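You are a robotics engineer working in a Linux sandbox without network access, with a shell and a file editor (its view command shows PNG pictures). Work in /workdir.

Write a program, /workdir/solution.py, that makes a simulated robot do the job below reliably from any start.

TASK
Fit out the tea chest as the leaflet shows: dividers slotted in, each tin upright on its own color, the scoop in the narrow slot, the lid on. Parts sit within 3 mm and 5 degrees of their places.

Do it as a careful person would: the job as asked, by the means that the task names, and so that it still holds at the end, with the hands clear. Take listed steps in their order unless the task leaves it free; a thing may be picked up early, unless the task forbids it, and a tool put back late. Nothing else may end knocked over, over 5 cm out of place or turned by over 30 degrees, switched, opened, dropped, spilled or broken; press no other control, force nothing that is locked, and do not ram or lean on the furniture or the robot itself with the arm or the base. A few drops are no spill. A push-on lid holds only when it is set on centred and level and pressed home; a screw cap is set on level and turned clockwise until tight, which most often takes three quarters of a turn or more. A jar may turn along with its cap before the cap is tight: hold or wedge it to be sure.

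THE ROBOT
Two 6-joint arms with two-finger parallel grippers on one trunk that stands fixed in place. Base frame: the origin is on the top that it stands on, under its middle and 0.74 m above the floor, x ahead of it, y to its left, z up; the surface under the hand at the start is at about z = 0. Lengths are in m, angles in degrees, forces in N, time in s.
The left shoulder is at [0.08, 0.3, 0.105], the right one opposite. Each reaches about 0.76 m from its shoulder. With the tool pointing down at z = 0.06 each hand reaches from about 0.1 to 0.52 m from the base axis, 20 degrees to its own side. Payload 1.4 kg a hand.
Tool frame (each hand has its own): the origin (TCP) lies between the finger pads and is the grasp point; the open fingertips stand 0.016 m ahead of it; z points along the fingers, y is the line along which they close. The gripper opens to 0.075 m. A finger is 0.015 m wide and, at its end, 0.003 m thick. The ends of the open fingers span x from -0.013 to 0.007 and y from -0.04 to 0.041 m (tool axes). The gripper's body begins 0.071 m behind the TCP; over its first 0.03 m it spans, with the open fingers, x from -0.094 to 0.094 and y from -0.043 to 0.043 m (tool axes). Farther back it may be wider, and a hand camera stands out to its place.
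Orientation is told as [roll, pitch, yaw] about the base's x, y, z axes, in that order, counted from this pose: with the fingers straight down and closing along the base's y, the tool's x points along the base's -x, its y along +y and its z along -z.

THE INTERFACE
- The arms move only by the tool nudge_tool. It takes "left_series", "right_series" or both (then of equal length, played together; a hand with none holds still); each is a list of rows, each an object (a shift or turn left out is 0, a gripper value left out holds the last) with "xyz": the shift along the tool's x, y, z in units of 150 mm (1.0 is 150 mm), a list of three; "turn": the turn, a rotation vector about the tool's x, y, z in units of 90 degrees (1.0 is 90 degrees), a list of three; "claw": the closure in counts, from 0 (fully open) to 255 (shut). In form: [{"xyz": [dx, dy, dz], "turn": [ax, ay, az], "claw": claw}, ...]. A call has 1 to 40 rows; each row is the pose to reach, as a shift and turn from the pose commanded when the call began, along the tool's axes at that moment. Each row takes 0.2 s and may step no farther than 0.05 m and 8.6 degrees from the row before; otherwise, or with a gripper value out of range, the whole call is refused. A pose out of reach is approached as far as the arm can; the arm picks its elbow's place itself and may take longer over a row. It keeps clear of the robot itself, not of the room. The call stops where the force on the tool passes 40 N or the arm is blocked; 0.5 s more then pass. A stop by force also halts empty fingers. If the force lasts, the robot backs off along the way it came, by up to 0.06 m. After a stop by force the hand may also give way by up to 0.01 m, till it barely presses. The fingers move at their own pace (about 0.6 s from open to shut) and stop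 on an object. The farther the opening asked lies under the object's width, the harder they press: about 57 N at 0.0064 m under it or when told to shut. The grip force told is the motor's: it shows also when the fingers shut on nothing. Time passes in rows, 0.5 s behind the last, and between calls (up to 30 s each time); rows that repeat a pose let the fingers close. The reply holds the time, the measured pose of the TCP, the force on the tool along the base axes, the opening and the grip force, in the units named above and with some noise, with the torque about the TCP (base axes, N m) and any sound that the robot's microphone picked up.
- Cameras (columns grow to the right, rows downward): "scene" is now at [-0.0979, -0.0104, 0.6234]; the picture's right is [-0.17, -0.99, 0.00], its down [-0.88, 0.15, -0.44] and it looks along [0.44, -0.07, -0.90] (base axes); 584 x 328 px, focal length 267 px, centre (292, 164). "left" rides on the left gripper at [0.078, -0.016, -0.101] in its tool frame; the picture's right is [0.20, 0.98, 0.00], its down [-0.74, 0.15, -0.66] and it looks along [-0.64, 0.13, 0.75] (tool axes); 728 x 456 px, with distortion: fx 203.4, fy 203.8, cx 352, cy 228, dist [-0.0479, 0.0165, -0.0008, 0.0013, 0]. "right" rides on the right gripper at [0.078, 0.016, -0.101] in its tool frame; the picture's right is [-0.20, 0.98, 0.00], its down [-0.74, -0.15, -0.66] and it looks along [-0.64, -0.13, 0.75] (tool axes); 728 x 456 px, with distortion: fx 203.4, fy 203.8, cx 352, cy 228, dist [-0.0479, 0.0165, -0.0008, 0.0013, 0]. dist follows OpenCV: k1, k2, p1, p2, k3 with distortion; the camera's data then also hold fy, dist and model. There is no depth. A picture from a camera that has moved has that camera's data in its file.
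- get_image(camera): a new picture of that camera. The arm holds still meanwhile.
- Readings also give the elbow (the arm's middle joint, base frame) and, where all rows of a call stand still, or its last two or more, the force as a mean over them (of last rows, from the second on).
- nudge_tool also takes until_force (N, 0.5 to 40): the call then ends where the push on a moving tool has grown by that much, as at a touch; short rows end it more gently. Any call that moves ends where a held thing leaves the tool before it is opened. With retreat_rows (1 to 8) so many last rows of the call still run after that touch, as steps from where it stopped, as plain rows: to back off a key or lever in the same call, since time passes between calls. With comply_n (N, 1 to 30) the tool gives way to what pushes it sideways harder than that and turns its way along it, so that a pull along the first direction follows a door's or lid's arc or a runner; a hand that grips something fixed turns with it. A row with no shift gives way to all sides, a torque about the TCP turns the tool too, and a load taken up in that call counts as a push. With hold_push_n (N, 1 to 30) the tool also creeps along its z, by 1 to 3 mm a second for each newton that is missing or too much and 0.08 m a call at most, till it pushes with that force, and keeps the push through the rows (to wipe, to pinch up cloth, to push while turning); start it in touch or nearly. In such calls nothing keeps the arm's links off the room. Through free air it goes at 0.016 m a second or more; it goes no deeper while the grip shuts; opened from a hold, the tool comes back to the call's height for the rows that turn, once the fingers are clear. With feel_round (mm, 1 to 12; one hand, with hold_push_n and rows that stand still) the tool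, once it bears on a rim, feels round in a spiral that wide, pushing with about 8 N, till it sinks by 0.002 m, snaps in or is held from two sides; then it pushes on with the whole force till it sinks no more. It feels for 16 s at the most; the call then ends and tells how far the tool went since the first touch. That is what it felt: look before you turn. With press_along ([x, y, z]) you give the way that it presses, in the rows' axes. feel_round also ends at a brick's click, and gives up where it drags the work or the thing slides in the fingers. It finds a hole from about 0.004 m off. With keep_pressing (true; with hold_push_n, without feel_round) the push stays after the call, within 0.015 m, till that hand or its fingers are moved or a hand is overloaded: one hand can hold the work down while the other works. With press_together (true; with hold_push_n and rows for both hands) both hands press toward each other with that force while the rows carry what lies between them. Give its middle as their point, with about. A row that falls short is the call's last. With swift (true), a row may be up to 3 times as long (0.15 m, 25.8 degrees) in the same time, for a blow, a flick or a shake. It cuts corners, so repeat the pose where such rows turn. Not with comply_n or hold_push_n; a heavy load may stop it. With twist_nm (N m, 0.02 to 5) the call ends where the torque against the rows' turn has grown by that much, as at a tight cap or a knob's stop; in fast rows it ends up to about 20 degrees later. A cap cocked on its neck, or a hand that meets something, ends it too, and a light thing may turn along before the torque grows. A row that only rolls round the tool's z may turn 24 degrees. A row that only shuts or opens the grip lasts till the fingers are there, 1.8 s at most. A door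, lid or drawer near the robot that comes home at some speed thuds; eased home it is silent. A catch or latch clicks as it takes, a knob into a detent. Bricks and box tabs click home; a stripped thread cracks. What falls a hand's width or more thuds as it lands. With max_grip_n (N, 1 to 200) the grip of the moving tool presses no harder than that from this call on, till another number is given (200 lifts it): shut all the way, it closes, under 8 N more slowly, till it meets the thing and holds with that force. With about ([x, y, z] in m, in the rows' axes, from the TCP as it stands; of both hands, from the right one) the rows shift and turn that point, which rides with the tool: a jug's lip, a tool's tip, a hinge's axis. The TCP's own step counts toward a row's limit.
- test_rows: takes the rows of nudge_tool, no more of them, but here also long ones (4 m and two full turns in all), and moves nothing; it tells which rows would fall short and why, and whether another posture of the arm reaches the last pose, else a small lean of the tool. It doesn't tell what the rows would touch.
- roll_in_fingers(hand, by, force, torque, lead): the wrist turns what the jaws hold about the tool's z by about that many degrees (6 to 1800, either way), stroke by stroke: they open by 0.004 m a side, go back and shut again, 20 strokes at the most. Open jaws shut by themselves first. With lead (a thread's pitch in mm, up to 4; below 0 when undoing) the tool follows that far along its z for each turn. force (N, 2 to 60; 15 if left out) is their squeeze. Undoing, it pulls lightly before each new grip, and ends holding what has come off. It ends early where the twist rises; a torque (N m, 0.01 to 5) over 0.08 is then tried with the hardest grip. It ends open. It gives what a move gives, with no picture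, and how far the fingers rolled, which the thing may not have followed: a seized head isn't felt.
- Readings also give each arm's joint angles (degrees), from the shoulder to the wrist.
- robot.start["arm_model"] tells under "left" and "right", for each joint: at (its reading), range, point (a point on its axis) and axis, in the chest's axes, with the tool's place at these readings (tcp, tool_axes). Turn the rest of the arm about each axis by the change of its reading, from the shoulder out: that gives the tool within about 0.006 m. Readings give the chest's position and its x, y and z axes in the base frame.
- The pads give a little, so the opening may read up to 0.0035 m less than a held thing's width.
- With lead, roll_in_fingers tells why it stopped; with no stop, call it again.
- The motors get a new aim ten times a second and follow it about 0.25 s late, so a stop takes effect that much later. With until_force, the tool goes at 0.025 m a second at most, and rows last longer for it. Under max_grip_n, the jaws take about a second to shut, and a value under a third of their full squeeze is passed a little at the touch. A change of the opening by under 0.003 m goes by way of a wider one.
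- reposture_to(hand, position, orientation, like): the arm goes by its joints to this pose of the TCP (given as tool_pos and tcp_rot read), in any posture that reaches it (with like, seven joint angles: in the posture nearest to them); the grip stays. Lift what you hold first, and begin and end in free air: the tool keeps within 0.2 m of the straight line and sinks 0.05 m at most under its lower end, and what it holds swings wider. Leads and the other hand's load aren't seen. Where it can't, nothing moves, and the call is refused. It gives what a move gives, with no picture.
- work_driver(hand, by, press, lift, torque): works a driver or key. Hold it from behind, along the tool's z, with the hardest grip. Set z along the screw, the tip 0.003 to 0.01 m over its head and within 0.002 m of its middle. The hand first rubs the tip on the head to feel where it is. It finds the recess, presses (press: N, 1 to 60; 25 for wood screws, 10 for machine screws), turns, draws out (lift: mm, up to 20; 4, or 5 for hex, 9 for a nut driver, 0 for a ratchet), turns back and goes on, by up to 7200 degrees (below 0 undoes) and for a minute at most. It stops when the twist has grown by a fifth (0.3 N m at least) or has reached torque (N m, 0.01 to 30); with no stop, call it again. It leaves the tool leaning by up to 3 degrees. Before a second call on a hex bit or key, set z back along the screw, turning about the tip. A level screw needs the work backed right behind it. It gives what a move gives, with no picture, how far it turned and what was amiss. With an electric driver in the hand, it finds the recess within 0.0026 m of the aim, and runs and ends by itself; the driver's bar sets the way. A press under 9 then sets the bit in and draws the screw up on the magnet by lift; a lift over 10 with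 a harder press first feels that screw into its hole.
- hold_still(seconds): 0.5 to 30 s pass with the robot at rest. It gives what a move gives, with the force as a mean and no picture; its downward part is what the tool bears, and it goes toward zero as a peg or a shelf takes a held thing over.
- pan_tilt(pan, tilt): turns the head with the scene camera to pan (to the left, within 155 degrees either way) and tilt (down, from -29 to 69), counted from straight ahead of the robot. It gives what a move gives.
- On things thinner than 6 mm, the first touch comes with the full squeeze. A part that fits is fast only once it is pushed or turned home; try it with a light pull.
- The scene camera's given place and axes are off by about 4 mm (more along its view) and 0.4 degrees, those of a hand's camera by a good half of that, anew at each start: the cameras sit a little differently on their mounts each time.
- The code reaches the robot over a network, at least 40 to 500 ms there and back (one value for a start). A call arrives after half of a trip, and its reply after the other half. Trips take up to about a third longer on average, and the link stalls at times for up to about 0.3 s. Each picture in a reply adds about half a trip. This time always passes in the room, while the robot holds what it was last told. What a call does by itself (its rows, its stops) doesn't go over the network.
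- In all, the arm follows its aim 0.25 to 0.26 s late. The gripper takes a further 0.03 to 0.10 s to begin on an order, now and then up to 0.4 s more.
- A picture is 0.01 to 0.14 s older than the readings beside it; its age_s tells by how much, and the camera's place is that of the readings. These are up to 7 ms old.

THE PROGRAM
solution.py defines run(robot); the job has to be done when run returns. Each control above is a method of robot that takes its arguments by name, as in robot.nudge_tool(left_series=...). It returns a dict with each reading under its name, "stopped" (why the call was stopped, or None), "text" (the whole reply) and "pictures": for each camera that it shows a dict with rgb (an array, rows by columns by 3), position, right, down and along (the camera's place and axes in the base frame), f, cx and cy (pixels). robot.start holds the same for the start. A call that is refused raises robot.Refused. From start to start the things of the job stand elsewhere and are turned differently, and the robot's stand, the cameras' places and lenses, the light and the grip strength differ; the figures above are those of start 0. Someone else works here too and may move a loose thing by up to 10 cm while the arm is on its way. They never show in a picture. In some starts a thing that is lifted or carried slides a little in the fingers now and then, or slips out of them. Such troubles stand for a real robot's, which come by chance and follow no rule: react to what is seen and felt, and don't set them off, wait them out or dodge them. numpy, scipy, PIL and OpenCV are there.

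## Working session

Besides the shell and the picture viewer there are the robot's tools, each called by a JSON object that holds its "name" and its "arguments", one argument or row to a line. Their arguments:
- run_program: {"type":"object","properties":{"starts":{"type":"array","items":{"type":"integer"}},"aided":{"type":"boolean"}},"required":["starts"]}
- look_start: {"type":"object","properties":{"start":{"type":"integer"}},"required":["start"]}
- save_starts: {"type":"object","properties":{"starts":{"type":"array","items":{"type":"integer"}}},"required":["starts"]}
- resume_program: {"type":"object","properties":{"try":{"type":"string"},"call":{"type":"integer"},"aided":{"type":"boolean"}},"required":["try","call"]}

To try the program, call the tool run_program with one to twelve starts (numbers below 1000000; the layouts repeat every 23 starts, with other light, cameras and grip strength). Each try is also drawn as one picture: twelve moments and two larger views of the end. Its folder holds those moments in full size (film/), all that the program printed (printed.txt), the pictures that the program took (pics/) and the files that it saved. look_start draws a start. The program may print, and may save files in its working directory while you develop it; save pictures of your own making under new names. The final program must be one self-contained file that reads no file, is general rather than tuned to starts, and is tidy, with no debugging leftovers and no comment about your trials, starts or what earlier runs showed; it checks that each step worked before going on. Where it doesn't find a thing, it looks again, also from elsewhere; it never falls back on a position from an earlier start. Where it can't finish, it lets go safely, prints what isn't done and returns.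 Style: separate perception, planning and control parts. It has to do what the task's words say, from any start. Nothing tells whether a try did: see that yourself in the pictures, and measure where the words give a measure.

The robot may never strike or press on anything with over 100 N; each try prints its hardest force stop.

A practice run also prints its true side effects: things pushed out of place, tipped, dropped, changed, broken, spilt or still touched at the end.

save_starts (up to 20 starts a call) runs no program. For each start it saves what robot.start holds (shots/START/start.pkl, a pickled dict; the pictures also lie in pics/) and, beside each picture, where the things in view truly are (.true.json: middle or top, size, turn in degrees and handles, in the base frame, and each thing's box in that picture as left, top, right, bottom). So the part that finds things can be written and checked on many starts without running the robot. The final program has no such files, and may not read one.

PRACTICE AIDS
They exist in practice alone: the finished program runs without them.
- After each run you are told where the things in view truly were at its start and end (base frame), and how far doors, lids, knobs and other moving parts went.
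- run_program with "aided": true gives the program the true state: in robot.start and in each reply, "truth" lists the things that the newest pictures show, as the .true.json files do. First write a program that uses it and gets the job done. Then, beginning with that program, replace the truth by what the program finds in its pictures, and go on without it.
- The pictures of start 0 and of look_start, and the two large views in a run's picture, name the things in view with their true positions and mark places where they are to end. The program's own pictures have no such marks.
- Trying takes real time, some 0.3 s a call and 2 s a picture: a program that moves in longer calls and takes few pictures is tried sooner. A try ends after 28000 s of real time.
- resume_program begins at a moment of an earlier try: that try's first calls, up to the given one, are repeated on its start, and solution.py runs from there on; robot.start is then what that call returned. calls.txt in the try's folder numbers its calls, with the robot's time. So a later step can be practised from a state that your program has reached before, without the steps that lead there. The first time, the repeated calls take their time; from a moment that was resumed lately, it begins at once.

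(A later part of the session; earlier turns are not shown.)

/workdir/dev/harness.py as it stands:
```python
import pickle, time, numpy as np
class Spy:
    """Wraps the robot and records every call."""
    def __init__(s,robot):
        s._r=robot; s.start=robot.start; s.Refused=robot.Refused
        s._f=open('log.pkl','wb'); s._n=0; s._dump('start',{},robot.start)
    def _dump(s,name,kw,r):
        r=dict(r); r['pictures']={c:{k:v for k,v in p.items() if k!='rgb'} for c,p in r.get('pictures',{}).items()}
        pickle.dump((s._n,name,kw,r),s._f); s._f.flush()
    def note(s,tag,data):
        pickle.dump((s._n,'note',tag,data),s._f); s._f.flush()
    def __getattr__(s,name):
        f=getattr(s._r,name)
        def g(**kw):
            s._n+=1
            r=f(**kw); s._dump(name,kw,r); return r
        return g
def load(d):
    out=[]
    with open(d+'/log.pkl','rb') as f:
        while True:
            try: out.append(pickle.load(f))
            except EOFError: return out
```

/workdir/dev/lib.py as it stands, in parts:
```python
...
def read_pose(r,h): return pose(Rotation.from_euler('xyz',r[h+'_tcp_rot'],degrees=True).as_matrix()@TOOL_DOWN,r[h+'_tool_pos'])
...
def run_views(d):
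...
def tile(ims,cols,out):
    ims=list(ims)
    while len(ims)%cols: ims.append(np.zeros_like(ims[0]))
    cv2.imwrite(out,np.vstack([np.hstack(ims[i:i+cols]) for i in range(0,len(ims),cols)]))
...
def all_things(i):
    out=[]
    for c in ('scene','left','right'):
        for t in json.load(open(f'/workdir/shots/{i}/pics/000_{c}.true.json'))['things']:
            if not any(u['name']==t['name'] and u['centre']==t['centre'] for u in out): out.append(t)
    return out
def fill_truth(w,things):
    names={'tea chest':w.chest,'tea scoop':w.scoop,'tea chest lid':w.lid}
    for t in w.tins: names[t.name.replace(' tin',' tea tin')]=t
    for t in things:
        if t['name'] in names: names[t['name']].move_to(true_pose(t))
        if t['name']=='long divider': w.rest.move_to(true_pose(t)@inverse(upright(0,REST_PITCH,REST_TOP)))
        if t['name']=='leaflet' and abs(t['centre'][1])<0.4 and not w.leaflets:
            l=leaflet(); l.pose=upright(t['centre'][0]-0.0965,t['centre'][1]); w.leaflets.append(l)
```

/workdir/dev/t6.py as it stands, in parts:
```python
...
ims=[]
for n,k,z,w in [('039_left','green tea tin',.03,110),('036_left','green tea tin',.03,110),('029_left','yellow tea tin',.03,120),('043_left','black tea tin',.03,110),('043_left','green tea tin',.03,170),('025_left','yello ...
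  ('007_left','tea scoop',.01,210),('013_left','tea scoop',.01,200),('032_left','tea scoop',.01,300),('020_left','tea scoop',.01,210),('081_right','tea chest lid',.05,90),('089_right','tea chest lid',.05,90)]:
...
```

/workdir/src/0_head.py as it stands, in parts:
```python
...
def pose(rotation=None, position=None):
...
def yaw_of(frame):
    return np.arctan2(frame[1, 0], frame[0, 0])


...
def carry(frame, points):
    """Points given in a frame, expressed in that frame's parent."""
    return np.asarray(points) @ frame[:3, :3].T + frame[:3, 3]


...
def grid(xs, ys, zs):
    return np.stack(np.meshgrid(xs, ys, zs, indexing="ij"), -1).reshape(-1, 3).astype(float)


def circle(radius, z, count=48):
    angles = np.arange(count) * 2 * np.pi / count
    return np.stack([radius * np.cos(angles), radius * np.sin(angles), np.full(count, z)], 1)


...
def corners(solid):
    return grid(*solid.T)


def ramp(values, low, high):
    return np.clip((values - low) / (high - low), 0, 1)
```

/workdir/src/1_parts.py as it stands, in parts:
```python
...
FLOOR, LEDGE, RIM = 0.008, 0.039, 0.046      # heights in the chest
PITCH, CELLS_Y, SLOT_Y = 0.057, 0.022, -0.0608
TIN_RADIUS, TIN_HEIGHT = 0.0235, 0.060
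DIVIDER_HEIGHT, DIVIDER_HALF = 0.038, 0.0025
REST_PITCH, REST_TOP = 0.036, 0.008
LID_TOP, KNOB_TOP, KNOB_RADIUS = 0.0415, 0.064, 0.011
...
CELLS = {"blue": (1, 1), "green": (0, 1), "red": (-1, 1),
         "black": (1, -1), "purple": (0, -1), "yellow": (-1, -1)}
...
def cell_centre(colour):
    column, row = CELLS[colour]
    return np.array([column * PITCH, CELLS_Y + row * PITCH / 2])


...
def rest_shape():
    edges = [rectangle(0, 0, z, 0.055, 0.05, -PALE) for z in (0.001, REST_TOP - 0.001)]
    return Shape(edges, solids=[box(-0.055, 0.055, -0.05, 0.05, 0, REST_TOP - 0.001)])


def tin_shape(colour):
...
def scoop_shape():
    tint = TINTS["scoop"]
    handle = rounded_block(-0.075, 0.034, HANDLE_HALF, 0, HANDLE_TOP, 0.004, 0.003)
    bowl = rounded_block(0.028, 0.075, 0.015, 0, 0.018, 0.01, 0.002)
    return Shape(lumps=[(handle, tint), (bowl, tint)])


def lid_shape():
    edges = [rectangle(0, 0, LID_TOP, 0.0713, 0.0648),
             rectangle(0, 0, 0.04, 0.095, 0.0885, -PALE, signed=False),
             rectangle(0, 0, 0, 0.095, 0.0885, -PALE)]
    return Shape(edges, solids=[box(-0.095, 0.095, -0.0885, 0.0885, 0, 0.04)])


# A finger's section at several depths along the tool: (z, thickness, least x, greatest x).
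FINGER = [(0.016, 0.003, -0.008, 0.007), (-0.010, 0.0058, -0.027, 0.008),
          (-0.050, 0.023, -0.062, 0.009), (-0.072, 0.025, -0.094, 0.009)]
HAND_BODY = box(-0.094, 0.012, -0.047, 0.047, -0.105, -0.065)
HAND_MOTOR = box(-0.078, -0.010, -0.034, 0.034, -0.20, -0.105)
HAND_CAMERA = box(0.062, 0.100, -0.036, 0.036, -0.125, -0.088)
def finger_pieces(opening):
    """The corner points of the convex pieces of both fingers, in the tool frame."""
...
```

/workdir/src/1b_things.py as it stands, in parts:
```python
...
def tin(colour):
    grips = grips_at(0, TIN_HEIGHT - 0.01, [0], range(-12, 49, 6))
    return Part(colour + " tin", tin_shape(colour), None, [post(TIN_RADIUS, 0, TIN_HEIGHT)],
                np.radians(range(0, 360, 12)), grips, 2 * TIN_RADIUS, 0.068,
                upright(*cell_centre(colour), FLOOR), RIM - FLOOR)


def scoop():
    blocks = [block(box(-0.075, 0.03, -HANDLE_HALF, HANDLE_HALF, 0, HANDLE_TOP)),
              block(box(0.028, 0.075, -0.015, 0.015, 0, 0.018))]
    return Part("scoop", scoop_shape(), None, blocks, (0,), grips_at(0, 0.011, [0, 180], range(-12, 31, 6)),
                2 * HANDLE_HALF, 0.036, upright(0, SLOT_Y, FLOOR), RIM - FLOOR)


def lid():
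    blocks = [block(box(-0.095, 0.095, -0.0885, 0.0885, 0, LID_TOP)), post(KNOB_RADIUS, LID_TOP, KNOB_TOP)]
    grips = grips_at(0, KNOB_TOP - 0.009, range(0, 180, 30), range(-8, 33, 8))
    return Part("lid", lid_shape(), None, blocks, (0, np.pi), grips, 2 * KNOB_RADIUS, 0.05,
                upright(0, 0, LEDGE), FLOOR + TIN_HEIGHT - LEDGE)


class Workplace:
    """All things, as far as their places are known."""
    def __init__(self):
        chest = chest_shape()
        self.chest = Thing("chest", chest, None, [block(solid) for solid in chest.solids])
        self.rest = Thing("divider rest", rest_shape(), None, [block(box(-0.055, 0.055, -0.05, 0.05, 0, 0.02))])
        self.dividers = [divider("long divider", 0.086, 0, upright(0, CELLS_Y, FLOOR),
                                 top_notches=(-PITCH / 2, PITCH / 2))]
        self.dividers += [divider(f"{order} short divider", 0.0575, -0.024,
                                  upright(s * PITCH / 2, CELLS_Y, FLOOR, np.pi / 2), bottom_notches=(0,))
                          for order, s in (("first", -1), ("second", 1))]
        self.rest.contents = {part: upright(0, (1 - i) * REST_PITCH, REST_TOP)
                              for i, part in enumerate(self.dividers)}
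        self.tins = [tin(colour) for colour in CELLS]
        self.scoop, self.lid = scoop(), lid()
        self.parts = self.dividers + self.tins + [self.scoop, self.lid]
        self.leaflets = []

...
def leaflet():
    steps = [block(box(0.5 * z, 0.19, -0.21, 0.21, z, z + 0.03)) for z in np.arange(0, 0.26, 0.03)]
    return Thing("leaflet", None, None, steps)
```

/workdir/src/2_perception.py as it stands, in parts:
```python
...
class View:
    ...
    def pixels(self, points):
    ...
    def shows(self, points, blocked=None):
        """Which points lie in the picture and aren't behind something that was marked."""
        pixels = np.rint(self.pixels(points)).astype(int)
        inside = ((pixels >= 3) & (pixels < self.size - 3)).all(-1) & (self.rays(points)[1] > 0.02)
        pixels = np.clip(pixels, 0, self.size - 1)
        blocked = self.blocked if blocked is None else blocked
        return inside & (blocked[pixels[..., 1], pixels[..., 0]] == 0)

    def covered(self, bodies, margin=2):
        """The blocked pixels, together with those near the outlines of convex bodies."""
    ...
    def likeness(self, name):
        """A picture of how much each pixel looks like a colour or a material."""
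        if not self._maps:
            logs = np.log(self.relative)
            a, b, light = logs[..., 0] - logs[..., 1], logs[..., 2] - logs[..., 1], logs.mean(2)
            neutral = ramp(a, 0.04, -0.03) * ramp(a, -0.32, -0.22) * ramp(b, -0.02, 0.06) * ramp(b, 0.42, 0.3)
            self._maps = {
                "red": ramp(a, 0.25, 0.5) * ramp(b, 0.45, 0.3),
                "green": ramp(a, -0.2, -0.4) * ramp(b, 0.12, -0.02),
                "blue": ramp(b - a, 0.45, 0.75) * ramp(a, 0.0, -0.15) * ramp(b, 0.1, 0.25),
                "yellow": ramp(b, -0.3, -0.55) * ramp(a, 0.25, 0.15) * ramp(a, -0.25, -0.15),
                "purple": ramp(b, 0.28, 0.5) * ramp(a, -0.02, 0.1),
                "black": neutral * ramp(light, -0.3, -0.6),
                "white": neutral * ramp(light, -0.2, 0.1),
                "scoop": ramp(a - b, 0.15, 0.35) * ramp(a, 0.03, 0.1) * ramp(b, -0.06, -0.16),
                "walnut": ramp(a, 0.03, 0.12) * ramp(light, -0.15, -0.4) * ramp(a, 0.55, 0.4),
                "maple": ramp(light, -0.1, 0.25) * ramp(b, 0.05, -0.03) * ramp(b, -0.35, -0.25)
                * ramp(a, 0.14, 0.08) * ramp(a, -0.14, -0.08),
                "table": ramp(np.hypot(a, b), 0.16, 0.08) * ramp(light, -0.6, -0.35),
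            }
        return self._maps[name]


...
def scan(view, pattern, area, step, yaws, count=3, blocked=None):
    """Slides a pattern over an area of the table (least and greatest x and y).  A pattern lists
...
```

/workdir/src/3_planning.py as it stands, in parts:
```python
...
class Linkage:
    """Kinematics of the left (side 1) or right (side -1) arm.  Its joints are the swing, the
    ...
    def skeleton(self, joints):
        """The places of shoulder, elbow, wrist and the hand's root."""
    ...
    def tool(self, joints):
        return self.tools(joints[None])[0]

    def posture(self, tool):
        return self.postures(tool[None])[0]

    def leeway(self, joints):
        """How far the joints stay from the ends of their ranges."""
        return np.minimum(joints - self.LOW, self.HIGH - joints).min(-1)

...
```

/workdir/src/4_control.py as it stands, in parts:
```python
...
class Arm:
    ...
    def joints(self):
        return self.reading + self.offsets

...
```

View /workdir/view/a.png

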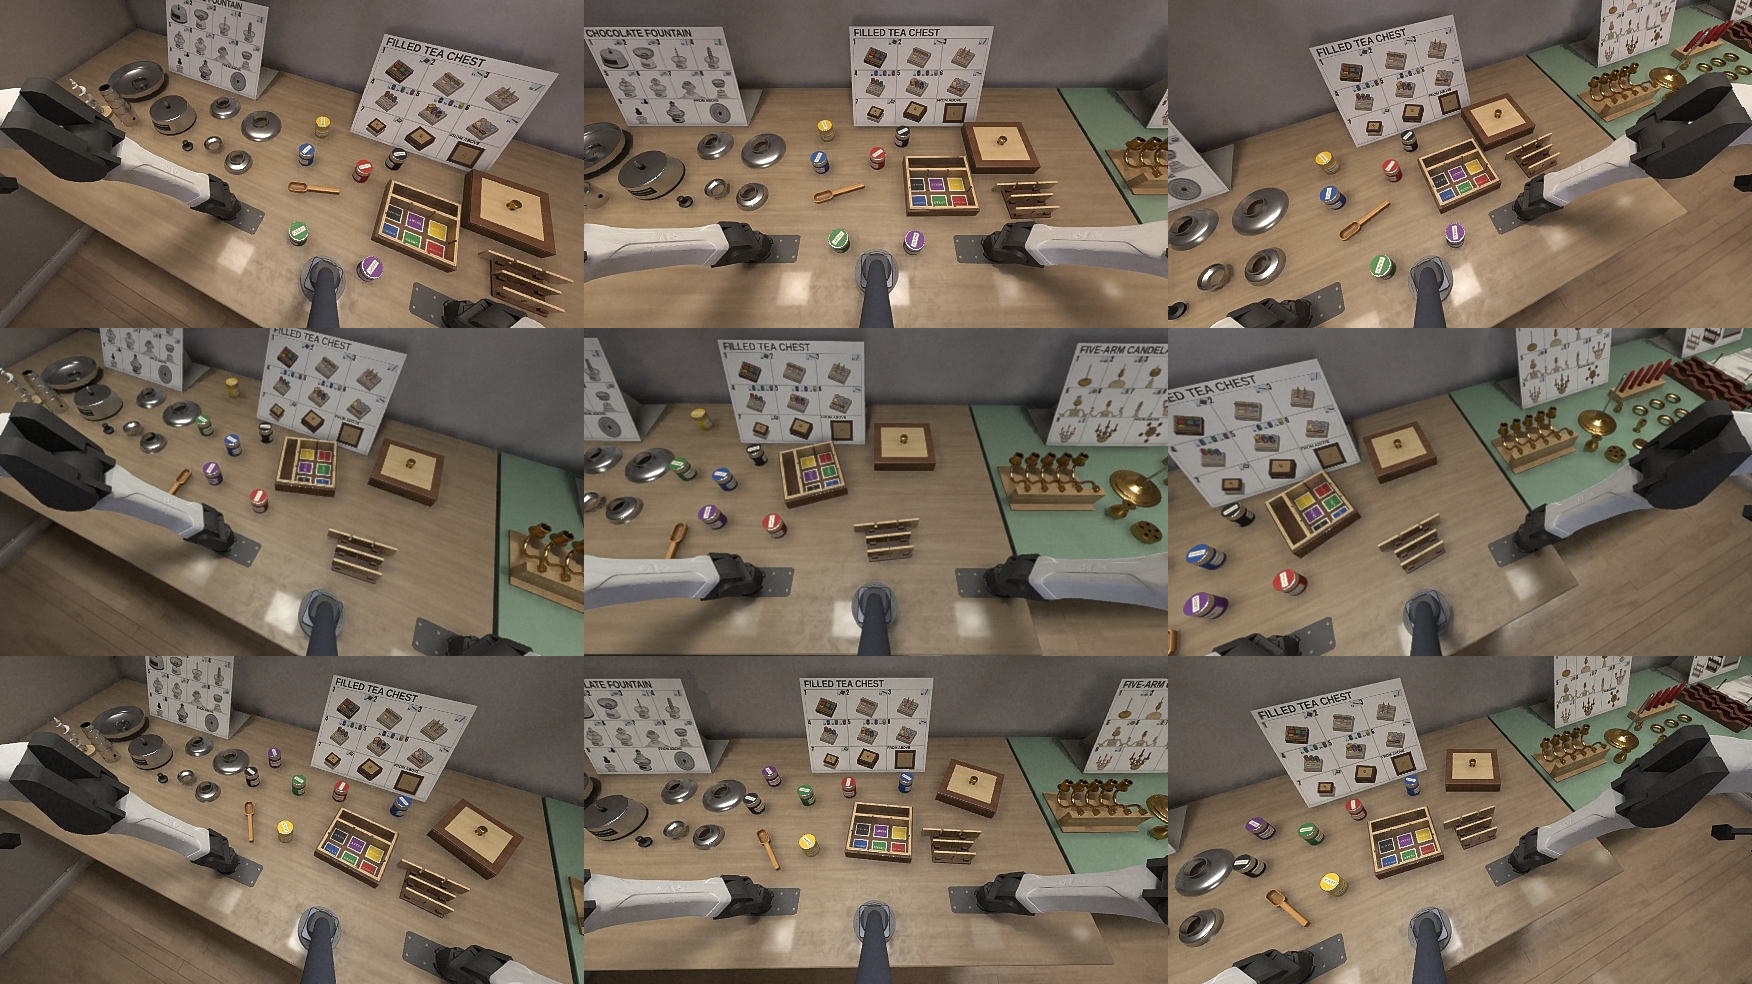

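```bash
cd /workdir && python - <<'E'
import re
s=open('src/1_parts.py').read()
add='''
# A pattern lists likenesses, each with a weight and the spots where it is expected.


def frame_spots(half_x, half_y, z, count=9):
    xs, ys = np.linspace(-half_x, half_x, count), np.linspace(-half_y, half_y, count)
    return np.vstack([grid(xs, [-half_y, half_y], [z]), grid([-half_x, half_x], ys[1:-1], [z])])


def chest_pattern(filled=()):
    pattern = [("bright", 0.6, frame_spots(0.087, 0.081, RIM)),
               ("bright", 0.2, grid(np.linspace(-0.07, 0.07, 8), [-0.0367], [RIM])),
               ("bright", -0.6, frame_spots(0.094, 0.088, LEDGE + 0.002)),
               ("bright", -0.2, grid(np.linspace(-0.07, 0.07, 8), [SLOT_Y], [RIM]))]
    for colour in CELLS:
        spots = circle(0.016, FLOOR + TIN_HEIGHT * (colour in filled), 8)
        pattern.append((colour, 0.17, spots + np.r_[cell_centre(colour), 0]))
    return pattern


def rest_pattern(rows):
    """The rest with dividers in it, each given by its half length and its y."""
    top = REST_TOP + DIVIDER_HEIGHT
    tops = np.vstack([grid(np.arange(0.004 - half, half, 0.009), [y], [top]) for half, y in rows])
    ends = np.vstack([grid([-half - 0.014, -half - 0.007, half + 0.007, half + 0.014], [y], [top])
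                      for half, y in rows])
    return [("bright", 1.3, tops), ("bright", -1.0, np.vstack([tops + 0.008 * Y, tops - 0.008 * Y])),
            ("bright", -0.3, ends), ("maple", 0.2, tops),
            ("walnut", 0.3, grid(np.linspace(-0.048, 0.048, 6), [-0.046, -0.018, 0.018, 0.046], [REST_TOP]))]


def tin_pattern(colour):
    """The tin as seen from its +x side."""
    top, side = circle(0.018, TIN_HEIGHT, 16), circle(0.022, 0, 12)
    side = np.vstack([side[side[:, 0] > 0.008] + z * Z for z in (0.01, 0.022, 0.034)])
    around = circle(0.031, TIN_HEIGHT, 20)
    return [(colour, 1.0, top), (colour, 0.3, side), (colour, -1.0, around[around[:, 0] < 0.012]),
            ("white", 0.3, circle(0.003, TIN_HEIGHT, 4)), ("white", -0.3, around[around[:, 0] < 0.012])]


def scoop_pattern():
    handle, bowl = np.arange(-0.07, 0.025, 0.008), np.arange(0.04, 0.07, 0.007)
    beside = np.vstack([grid(handle, [-0.014, 0.014], [0.01]), grid(bowl, [-0.024, 0.024], [0.01]),
                        grid([-0.085, 0.085], [-0.004, 0, 0.004], [0.01])])
    return [("scoop", 0.6, grid(handle, [-0.002, 0.002], [0.014])),
            ("scoop", 0.5, grid(bowl, [-0.011, 0, 0.011], [0.012])), ("scoop", -1.0, beside)]


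def lid_pattern():
    inlay, border = frame_spots(0.066, 0.0595, LID_TOP), frame_spots(0.077, 0.0705, LID_TOP)
    return [("bright", 0.6, inlay), ("bright", -0.6, border), ("maple", 0.2, inlay), ("walnut", 0.3, border),
            ("walnut", 0.2, frame_spots(0.089, 0.0825, 0.04))]


def leaflet_pattern():
    def on_sheet(ys, zs):
        spots = grid([0], ys, zs)
        return spots + 0.5 * spots[:, 2:] * X

    across, up = np.linspace(-0.17, 0.17, 12), (0.012, 0.06, 0.11, 0.16)
    return [("white", 1.0, on_sheet(across, up)), ("white", 0.5, on_sheet(across, [0.012])),
            ("white", -0.5, grid([-0.014], across, [0])), ("white", -0.5, on_sheet([-0.215, 0.215], up))]


# A finger's section'''
s=s.replace("\n# A finger's section",add,1)
open('src/1_parts.py','w').write(s)
s=open('src/1b_things.py').read()
s=s.replace('tin_shape(colour), None','tin_shape(colour), tin_pattern(colour)').replace('scoop_shape(), None','scoop_shape(), scoop_pattern()').replace('lid_shape(), None','lid_shape(), lid_pattern()').replace('"chest", chest, None','"chest", chest, chest_pattern()').replace('"leaflet", None, None','"leaflet", None, leaflet_pattern()')
s=s.replace('rest_shape(), None','rest_shape(), rest_pattern([(.086,.036),(.0575,0),(.0575,-.036)])')
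open('src/1b_things.py','w').write(s)
s=open('src/2_perception.py').read()
s=s.replace('''                "white": neutral''','''                "bright": ramp(light, -0.6, 0.4),
                "white": neutral''')
open('src/2_perception.py','w').write(s)
s=open('src/3_planning.py').read()
s=s.replace('''    def leeway(self''','''    def bodies(self, joints, opening):
        """The corner points of convex bodies that enclose the arm."""
        places = [self.base - 0.06 * Z] + [place[0] for place in self.skeleton(joints[None])]
        ball = np.vstack([circle(0.044, 0, 8), circle(0.03, 0.034, 6), circle(0.03, -0.034, 6)])
        hand = finger_pieces(opening) + [corners(solid) for solid in (HAND_BODY, HAND_MOTOR, HAND_CAMERA)]
        return ([np.vstack([a + ball, b + ball]) for a, b in zip(places, places[1:])]
                + [carry(self.tool(joints), points) for points in hand])

    def leeway(self''')
open('src/3_planning.py','w').write(s)
E
cat > dev/t8.py <<'E'
from lib import *
import time
AREA=((0.0,0.72),(-0.78,0.75))
def scene_sets():
    for d in sorted(glob.glob('runs/009_*')+glob.glob('runs/010_*')):
        i=int(d.split('start')[1])%23; vs=run_views(d)
        for v in vs:
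            b=[circle(0.045,0,12),]
            b=[np.vstack([circle(0.045,0,12),circle(0.025,0.4,12)])]
            for s,h in((1,'left'),(-1,'right')):
                k=Linkage(s); b+=k.bodies(k.posture(read_pose(v.state,h)),.075)
            v.blocked=v.covered(b,1)
        yield i,vs
if __name__=='__main__':
  which=sys.argv[1].split(',')
  for i,vs in scene_sets():
    w=Workplace(); fill_truth(w,all_things(i)); out=[]; t0=time.time()
    things={'chest':[w.chest],'rest':[w.rest],'lid':[w.lid],'scoop':[w.scoop],'tins':w.tins}
    for key in which:
      for th in things[key]:
        for v in (vs if key!='tins' else vs[:2]):
            if not v.shows(th.pose[:3,3][None],np.zeros_like(v.blocked))[0]: out.append('   --   '); continue
            yaws=np.radians(np.arange(0,180 if key=='lid' else 360,{'tins':45,'chest':5,'lid':5}.get(key,4)))
            bl=v.blocked
            if key=='tins': bl=v.covered([carry(w.chest.pose,corners(box(-.08,.08,-.03,.075,.008,.008)))],1)
            pk=scan(v,th.pattern,AREA,0.004 if key!='rest' else 0.003,yaws,count=10,blocked=bl)
            def ok(T):
                dy=(yaw_of(T)-yaw_of(th.pose)); per={'lid':np.pi/2,'tins':1e-6}.get(key,2*np.pi)
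                return np.linalg.norm(T[:2,3]-th.pose[:2,3])<0.02 and abs((dy+per/2)%per-per/2)<0.2
            good=[s for s,T in pk if ok(T)]; bad=[(s,T) for s,T in pk if not ok(T)]
            g=good[0] if good else 0; b=bad[0][0] if bad else 0
            out.append(f"{th.name[:3]} {g:.2f}/{b:.2f}"+(f"!{np.linalg.norm(bad[0][1][:2,3]-th.pose[:2,3]):.2f}" if b>g-0.05 else ''))
    print(i,f'{time.time()-t0:.0f}s',' '.join(out),flush=True)
E
(python dev/t8.py chest,lid,rest,scoop > /tmp/a.txt &  python dev/t8.py tins > /tmp/b.txt; wait; cat /tmp/a.txt /tmp/b.txt)
```

```text
0 6s che 1.23/0.61 che 1.23/0.64 che 1.17/0.62 lid 1.12/0.83 lid 1.18/0.80 lid 1.10/0.78 div 1.13/0.94 div 1.09/0.92 div 1.07/0.91 sco 0.68/0.67!0.38 sco 0.66/0.74!0.39 sco 0.54/0.66!0.37
1 6s che 1.00/0.58 che 0.96/0.56 che 1.03/0.62 lid 1.10/0.75 lid 1.11/0.75 lid 1.12/0.75 div 0.00/0.68!0.26 div 0.00/0.64!0.26 div 0.66/0.72!0.26 sco 0.00/0.71!1.24 sco 0.00/0.63!0.98    --   
2 5s che 1.08/0.50 che 1.10/0.51 che 1.08/0.47 lid 1.14/0.85 lid 0.72/0.88!0.34 lid 1.11/0.81 div 0.93/0.85 div 0.99/0.93 div 0.93/0.82 sco 0.84/0.82!0.24 sco 0.83/0.81!0.24 sco 0.83/0.81!0.24
3 5s che 1.12/0.61 che 1.08/0.70 che 1.11/0.59 lid 1.09/0.78 lid 0.93/0.74 lid 1.08/0.75 div 1.07/0.95 div 1.07/0.96 div 1.02/0.93 sco 0.00/0.70!0.61 sco 0.00/0.73!0.38 sco 0.00/0.74!0.62
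4 6s che 1.01/0.64 che 1.04/0.66 che 1.04/0.68 lid 1.16/0.75 lid 1.15/0.75 lid 1.10/0.75 div 0.97/0.88 div 0.98/0.95!0.00 div 0.94/0.87 sco 0.71/0.71!0.01 sco 0.74/0.69 sco 0.76/0.71!0.02
5 4s che 1.02/0.43 che 0.97/0.69 che 0.98/0.45 lid 1.17/0.67 lid 1.16/0.75 lid 1.16/0.58 div 1.05/0.94 div 1.08/0.96 div 1.02/0.91 sco 0.73/0.66 sco 0.70/0.65 sco 0.73/0.66
6 6s che 1.04/0.39 che 1.15/0.63 che 1.09/0.40 lid 1.11/0.74 lid 0.62/0.59!0.43 lid 1.10/0.73 div 1.18/1.08 div 0.91/0.83 div 1.08/0.98 sco 0.00/0.72!0.66 sco 0.00/0.71!0.67 sco 0.00/0.71!0.66
7 5s che 0.98/0.60 che 0.96/0.58 che 0.97/0.57 lid 1.11/0.63 lid 1.11/0.64 lid 1.10/0.75 div 0.84/0.77 div 0.00/0.58!0.26 div 0.96/0.84 sco 0.92/0.80 sco 0.88/0.77 sco 1.01/0.86
8 5s che 1.01/0.58 che 1.01/0.64 che 1.06/0.63 lid 1.15/0.75 lid 1.16/0.73 lid 1.14/0.70 div 0.96/0.85 div 1.02/0.88 div 0.99/0.86 sco 0.95/0.70 sco 0.88/0.70 sco 0.98/0.72
9 4s che 1.15/0.84 che 1.12/0.84 che 1.17/0.84 lid 1.09/0.80 lid 1.12/0.75 lid 1.07/0.80 div 0.98/0.87 div 0.96/0.85 div 0.98/0.88 sco 0.00/0.72!1.11 sco 0.00/0.69!0.98    --   
10 5s che 1.07/0.72 che 1.07/0.46 che 1.00/0.69 lid 1.02/0.71 lid 1.09/0.74 lid 1.04/0.72 div 0.88/0.80 div 0.86/0.78 div 0.94/0.83 sco 0.94/0.71 sco 0.92/0.66 sco 0.99/0.85
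11 6s che 0.98/0.38 che 0.98/0.50 che 1.01/0.41 lid 1.08/0.76 lid 1.12/0.74 lid 1.07/0.73 div 0.94/0.83 div 0.95/0.88 div 0.90/0.80 sco 0.85/0.71 sco 0.80/0.66 sco 0.85/0.74
12 6s che 0.98/0.65 che 0.96/0.53 che 1.01/0.68 lid 1.04/0.75 lid 1.10/0.77 lid 1.06/0.76 div 0.94/0.86 div 0.76/0.69 div 0.95/0.85 sco 0.99/0.87 sco 0.95/0.65 sco 0.99/0.84
13 5s che 1.01/0.57 che 1.04/0.58 che 0.97/0.54 lid 1.07/0.66 lid 1.13/0.76 lid 1.04/0.58 div 1.03/0.88 div 1.13/0.99 div 0.94/0.81 sco 0.55/0.55!0.53 sco 0.71/0.57 sco 0.00/0.51!0.51
14 5s che 1.00/0.63 che 0.99/0.46 che 0.97/0.64 lid 1.16/0.73    --    lid 1.09/0.75 div 0.98/0.82    --    div 0.93/0.77 sco 0.00/0.76!0.57 sco 0.00/0.68!0.32 sco 0.00/0.76!0.57
15 4s che 1.08/0.71 che 1.15/0.78 che 1.13/0.44 lid 1.13/0.81    --    lid 1.08/0.75 div 1.15/1.01    --    div 1.10/0.96 sco 0.91/0.89!0.38 sco 0.92/0.90!0.38 sco 0.97/0.80
16 5s che 0.99/0.63 che 0.98/0.63 che 1.04/0.64 lid 1.06/0.74 lid 1.08/0.75 lid 1.06/0.72 div 0.96/0.86 div 1.01/0.92 div 0.91/0.82 sco 0.82/0.68 sco 0.79/0.70 sco 0.89/0.73
17 6s che 0.87/0.63 che 0.89/0.59 che 0.97/0.61 lid 1.15/0.76 lid 1.18/0.61 lid 1.16/0.75 div 1.10/0.97 div 1.11/1.00 div 1.01/0.91 sco 1.00/0.79 sco 0.99/0.70 sco 1.01/0.76
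18 5s che 1.08/0.63 che 1.02/0.56 che 1.05/0.59 lid 1.16/0.75 lid 1.15/0.75 lid 1.15/0.74 div 0.94/0.83 div 0.90/0.78 div 0.93/0.82 sco 0.97/0.77 sco 0.86/0.67 sco 0.96/0.72
19 5s che 1.14/0.61 che 1.16/0.56 che 1.15/0.57 lid 1.20/0.79 lid 1.19/0.77 lid 1.18/0.78 div 1.06/0.93 div 1.15/0.98 div 0.97/0.85 sco 0.83/0.67 sco 0.82/0.71 sco 0.83/0.68
20 5s che 1.03/0.53 che 1.03/0.53 che 1.02/0.52 lid 1.10/0.76 lid 0.67/0.81!0.41 lid 1.03/0.73 div 1.03/0.91 div 1.01/0.95 div 0.93/0.83 sco 0.77/0.85!0.48 sco 0.78/0.87!0.48 sco 0.00/0.87!0.48
21 5s che 1.05/0.64 che 1.12/0.67 che 0.96/0.61 lid 1.09/0.69 lid 1.09/0.70 lid 1.08/0.70 div 0.97/0.85 div 0.97/0.89 div 0.99/0.86 sco 0.65/0.69!0.02 sco 0.64/0.61!0.03 sco 0.63/0.73!0.02
22 5s che 0.93/0.66 che 1.01/0.64 che 0.94/0.66 lid 1.16/0.85 lid 1.14/0.87 lid 1.11/0.80 div 0.70/0.73!0.29 div 0.77/0.85!0.31 div 0.57/0.63!0.28 sco 0.63/0.71!0.43 sco 0.72/0.73!0.43 sco 0.00/0.73!0.43
0 1s blu 1.21/0.54 blu 1.14/0.56 gre 1.12/0.46 gre 1.18/0.45 red 1.12/0.52 red 1.11/0.50 bla 1.02/0.84 bla 0.99/0.79 pur 1.16/0.47 pur 0.81/0.42 yel 0.81/0.41 yel 0.78/0.43
1 1s blu 0.99/0.52 blu 0.92/0.53 gre 1.03/0.46 gre 0.90/0.42 red 1.12/0.42 red 1.07/0.42 bla 0.82/0.89!0.73 bla 0.77/0.72!0.34 pur 1.13/0.00 pur 1.04/0.00 yel 0.73/0.57 yel 0.56/0.48
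2 1s blu 1.11/0.49 blu 1.17/0.00 gre 1.18/0.62 gre 1.21/0.65 red 0.75/0.42 red 0.41/0.42!0.24 bla 0.00/0.87!0.72 bla 0.85/0.92!0.43 pur 1.15/0.45 pur 1.22/0.45 yel 0.73/0.62 yel 0.83/0.66
3 1s blu 1.17/0.52 blu 1.16/0.52 gre 1.13/0.45 gre 1.20/0.46 red 1.07/0.57 red 1.15/0.58 bla 0.00/0.86!0.68 bla 0.00/0.80!0.66 pur 1.14/0.55 pur 1.17/0.57 yel 0.79/0.51 yel 0.74/0.53
4 1s blu 1.17/0.54 blu 1.11/0.58 gre 1.14/0.68 gre 1.04/0.67 red 1.14/0.69 red 1.13/0.61 bla 1.09/0.78 bla 1.15/0.78 pur 1.17/0.54 pur 1.19/0.53 yel 1.08/0.64 yel 1.00/0.50
5 1s blu 1.08/0.45 blu 1.12/0.44 gre 1.16/0.00 gre 1.07/0.00 red 1.04/0.55 red 1.03/0.54 bla 0.75/0.82!0.51 bla 0.72/0.73!0.67 pur 1.14/0.48 pur 1.14/0.52 yel 0.79/0.65 yel 0.74/0.45
6 1s blu 1.02/0.00 blu 0.39/0.42!0.25 gre 1.08/0.45 gre 1.10/0.42 red 1.05/0.61 red 1.08/0.54 bla 0.83/0.86!0.65 bla 0.82/0.89!0.61 pur 1.10/0.56 pur 1.15/0.58 yel 0.86/0.45 yel 0.87/0.44
7 1s blu 1.01/0.00 blu 1.06/0.57 gre 1.01/0.45 gre 0.98/0.45 red 0.85/0.45 red 0.81/0.45 bla 0.92/0.79 bla 0.88/0.80 pur 1.00/0.45 pur 0.89/0.53 yel 0.86/0.57 yel 0.77/0.45
8 1s blu 1.03/0.53 blu 1.11/0.56 gre 1.15/0.55 gre 1.10/0.53 red 1.06/0.43 red 1.03/0.47 bla 0.95/0.66 bla 0.96/0.66 pur 0.99/0.44 pur 1.02/0.42 yel 0.97/0.42 yel 0.91/0.42
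9 1s blu 0.00/1.19!0.03 blu 0.00/1.09!0.02 gre 0.00/1.06!0.02 gre 1.03/0.61 red 1.14/1.13!0.02 red 1.14/0.43 bla 0.00/0.90!0.98 bla 0.00/0.85!0.03 pur 0.00/1.24!0.02 pur 1.08/1.12!0.02 yel 1.08/1.03 yel 0.97/0.55
10 1s blu 0.94/0.63 blu 0.98/0.58 gre 1.02/0.55 gre 0.96/0.53 red 0.99/0.43 red 0.93/0.42 bla 0.90/0.82 bla 0.72/0.77!0.68 pur 0.96/0.54 pur 1.00/0.46 yel 1.03/0.52 yel 0.89/0.00
11 1s blu 1.09/0.00 blu 1.12/0.00 gre 1.15/0.00 gre 1.19/0.45 red 0.99/0.72 red 0.99/0.66 bla 1.01/0.77 bla 0.93/0.74 pur 1.16/0.00 pur 1.09/0.00 yel 0.71/0.50 yel 0.72/0.39
12 1s blu 1.07/0.55 blu 0.99/0.53 gre 0.86/0.60 gre 0.66/0.53 red 0.95/0.53 red 0.88/0.46 bla 0.91/0.85 bla 0.80/0.84!0.68 pur 1.15/0.48 pur 0.97/0.43 yel 0.78/0.59 yel 0.66/0.42
13 1s blu 0.00/0.45!0.31 blu 0.59/0.51 gre 1.08/0.49 gre 1.01/0.52 red 0.96/0.45 red 1.05/0.44 bla 0.00/0.93!0.64 bla 0.00/0.86!0.59 pur 1.00/0.54 pur 1.05/0.55 yel 0.78/0.45 yel 0.80/0.47
14 1s blu 0.94/0.52 blu 0.00/0.42!0.34 gre 1.20/0.58 gre 1.21/0.55 red 1.15/0.47 red 1.21/0.56 bla 0.98/0.86 bla 1.12/0.82 pur 1.23/0.00 pur 1.21/0.48 yel 0.71/0.56 yel 0.81/0.57
15 1s blu 1.08/0.49 blu 1.13/0.51 gre 1.07/0.00 gre 1.09/0.00 red 0.99/0.53 red 0.99/0.63 bla 0.00/0.86!0.37 bla 0.88/0.91!0.58 pur 0.89/0.48 pur 0.00/0.42!0.24 yel 0.86/0.43 yel 1.02/0.49
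16 1s blu 1.14/0.54 blu 1.15/0.54 gre 0.94/0.00 gre 0.86/0.00 red 1.01/0.42 red 0.95/0.42 bla 0.69/0.74!0.37 bla 0.00/0.74!0.72 pur 1.05/0.49 pur 0.99/0.55 yel 0.73/0.63 yel 0.48/0.55!0.06
17 1s blu 1.25/0.60 blu 1.22/0.61 gre 1.21/0.64 gre 1.26/0.68 red 1.13/0.00 red 1.19/0.59 bla 1.15/0.74 bla 1.13/0.71 pur 1.24/0.74 pur 1.22/0.67 yel 0.93/0.56 yel 0.99/0.63
18 1s blu 0.50/0.42 blu 0.00/0.42!0.26 gre 1.18/0.00 gre 1.12/0.00 red 1.10/0.54 red 1.18/0.59 bla 1.13/0.73 bla 1.16/0.68 pur 1.17/0.48 pur 1.11/0.48 yel 0.95/0.65 yel 0.79/0.60
19 1s blu 1.25/0.55 blu 1.20/0.54 gre 1.27/0.58 gre 1.25/0.55 red 1.17/0.43 red 1.11/0.48 bla 1.06/0.87 bla 1.09/0.85 pur 0.00/0.41!0.20 pur 0.00/0.42!0.22 yel 0.77/0.53 yel 0.77/0.55
20 1s blu 1.12/0.64 blu 1.21/0.65 gre 1.01/0.53 gre 1.09/0.54 red 1.05/0.41 red 1.05/0.43 bla 0.99/0.83 bla 1.07/0.83 pur 1.06/0.54 pur 1.16/0.50 yel 0.72/0.48 yel 0.76/0.50
21 1s blu 1.12/0.57 blu 1.05/0.56 gre 1.10/0.00 gre 1.06/0.49 red 0.96/0.64 red 0.90/0.43 bla 1.00/0.72 bla 1.06/0.72 pur 1.17/0.00 pur 1.05/0.00 yel 0.67/0.52 yel 0.65/0.45
22 1s blu 1.12/0.00 blu 1.21/0.57 gre 1.11/0.46 gre 1.12/0.44 red 1.14/0.00 red 1.19/0.54 bla 0.99/0.86 bla 1.00/0.88 pur 1.13/0.47 pur 1.11/0.49 yel 0.93/0.42 yel 0.94/0.43
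```

```bash
cd /workdir && cat > dev/t9.py <<'E'
from t8 import *
ims=[]
for i,vs in scene_sets():
    if i in (0,3,6,13):
        v=vs[0]
        g=lambda n:cv2.cvtColor((v.likeness(n)*255*(1-.7*v.blocked)).astype(np.uint8),cv2.COLOR_GRAY2BGR)
        ims+=[v.pic['rgb'][:,:,::-1],g('scoop'),g('black')]
tile(ims,3,'view/a.png')
E
python dev/t9.py
```

```text
(no output)
```

View /workdir/view/a.png

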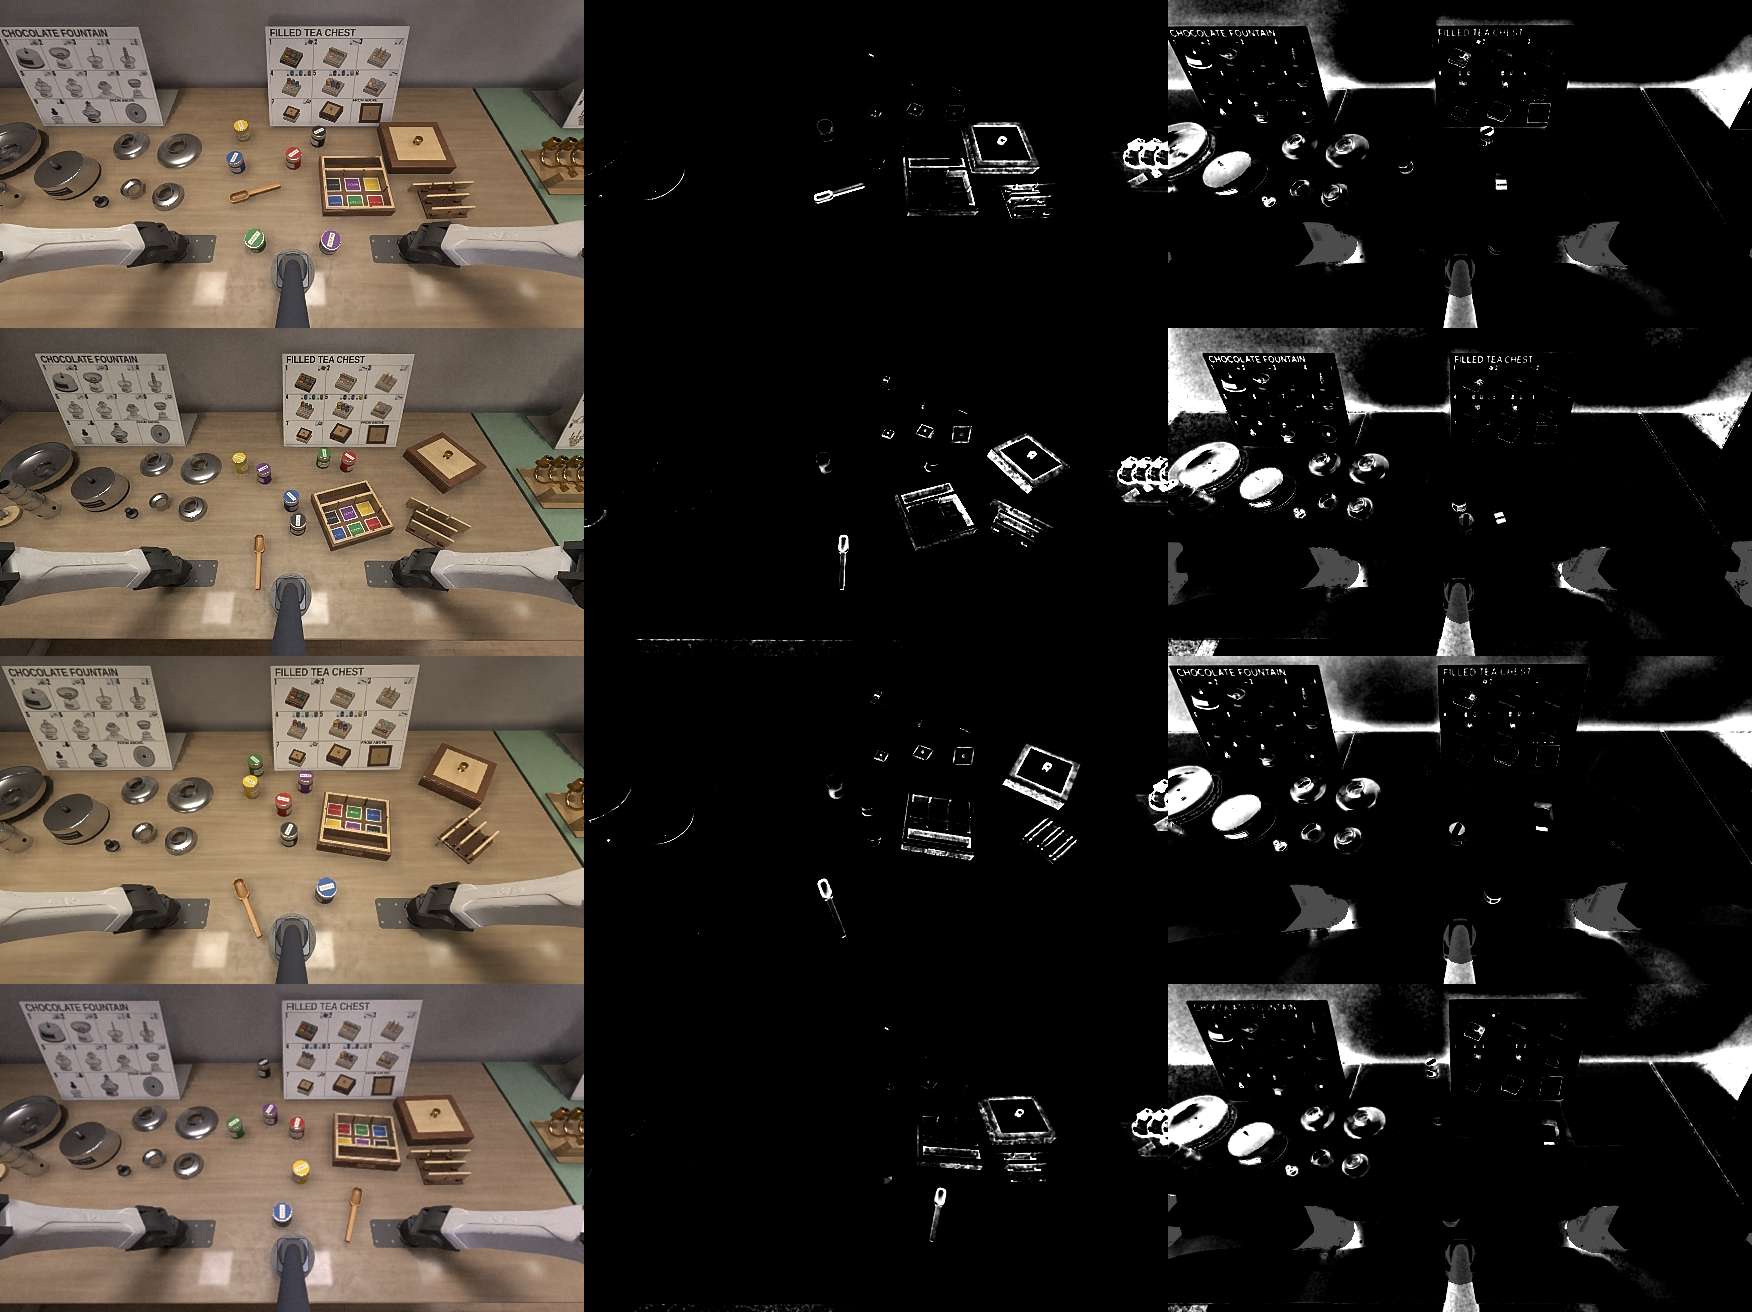

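```bash
cd /workdir && cat > dev/t9.py <<'E'
from t8 import *
ims=[];sc=[]
def crop(v,p,r,s):
    u=v.pixels(np.array(p)[None])[0]
    return cv2.resize(cv2.getRectSubPix(v.pic['rgb'][:,:,::-1].copy(),(2*r,2*r),(float(u[0]),float(u[1]))),None,fx=s,fy=s,interpolation=cv2.INTER_CUBIC)
start={}
for i,vs in scene_sets():
    v=vs[0]
    st={t['name']:t for t in all_things(i)}
    for t in v.truth:
        if t['name'] in st and 'tea' in t['name'] and np.linalg.norm(np.subtract(t['centre'],st[t['name']]['centre']))>.004: print(i,'moved',t['name'],t['centre'],st[t['name']]['centre'])
    tr={t['name']:t for t in v.truth}
    t=tr.get('black tea tin',st['black tea tin']); ims.append(crop(v,t['centre'],18,6)); cv2.putText(ims[-1],str(i),(2,14),0,.5,(0,255,255))
    t=tr.get('tea scoop',st['tea scoop']); sc.append(crop(v,t['centre'],36,3))
tile(ims+[ims[0]*0]+sc,8,'view/a.png')
E
python dev/t9.py
```

```text
(no output)
```

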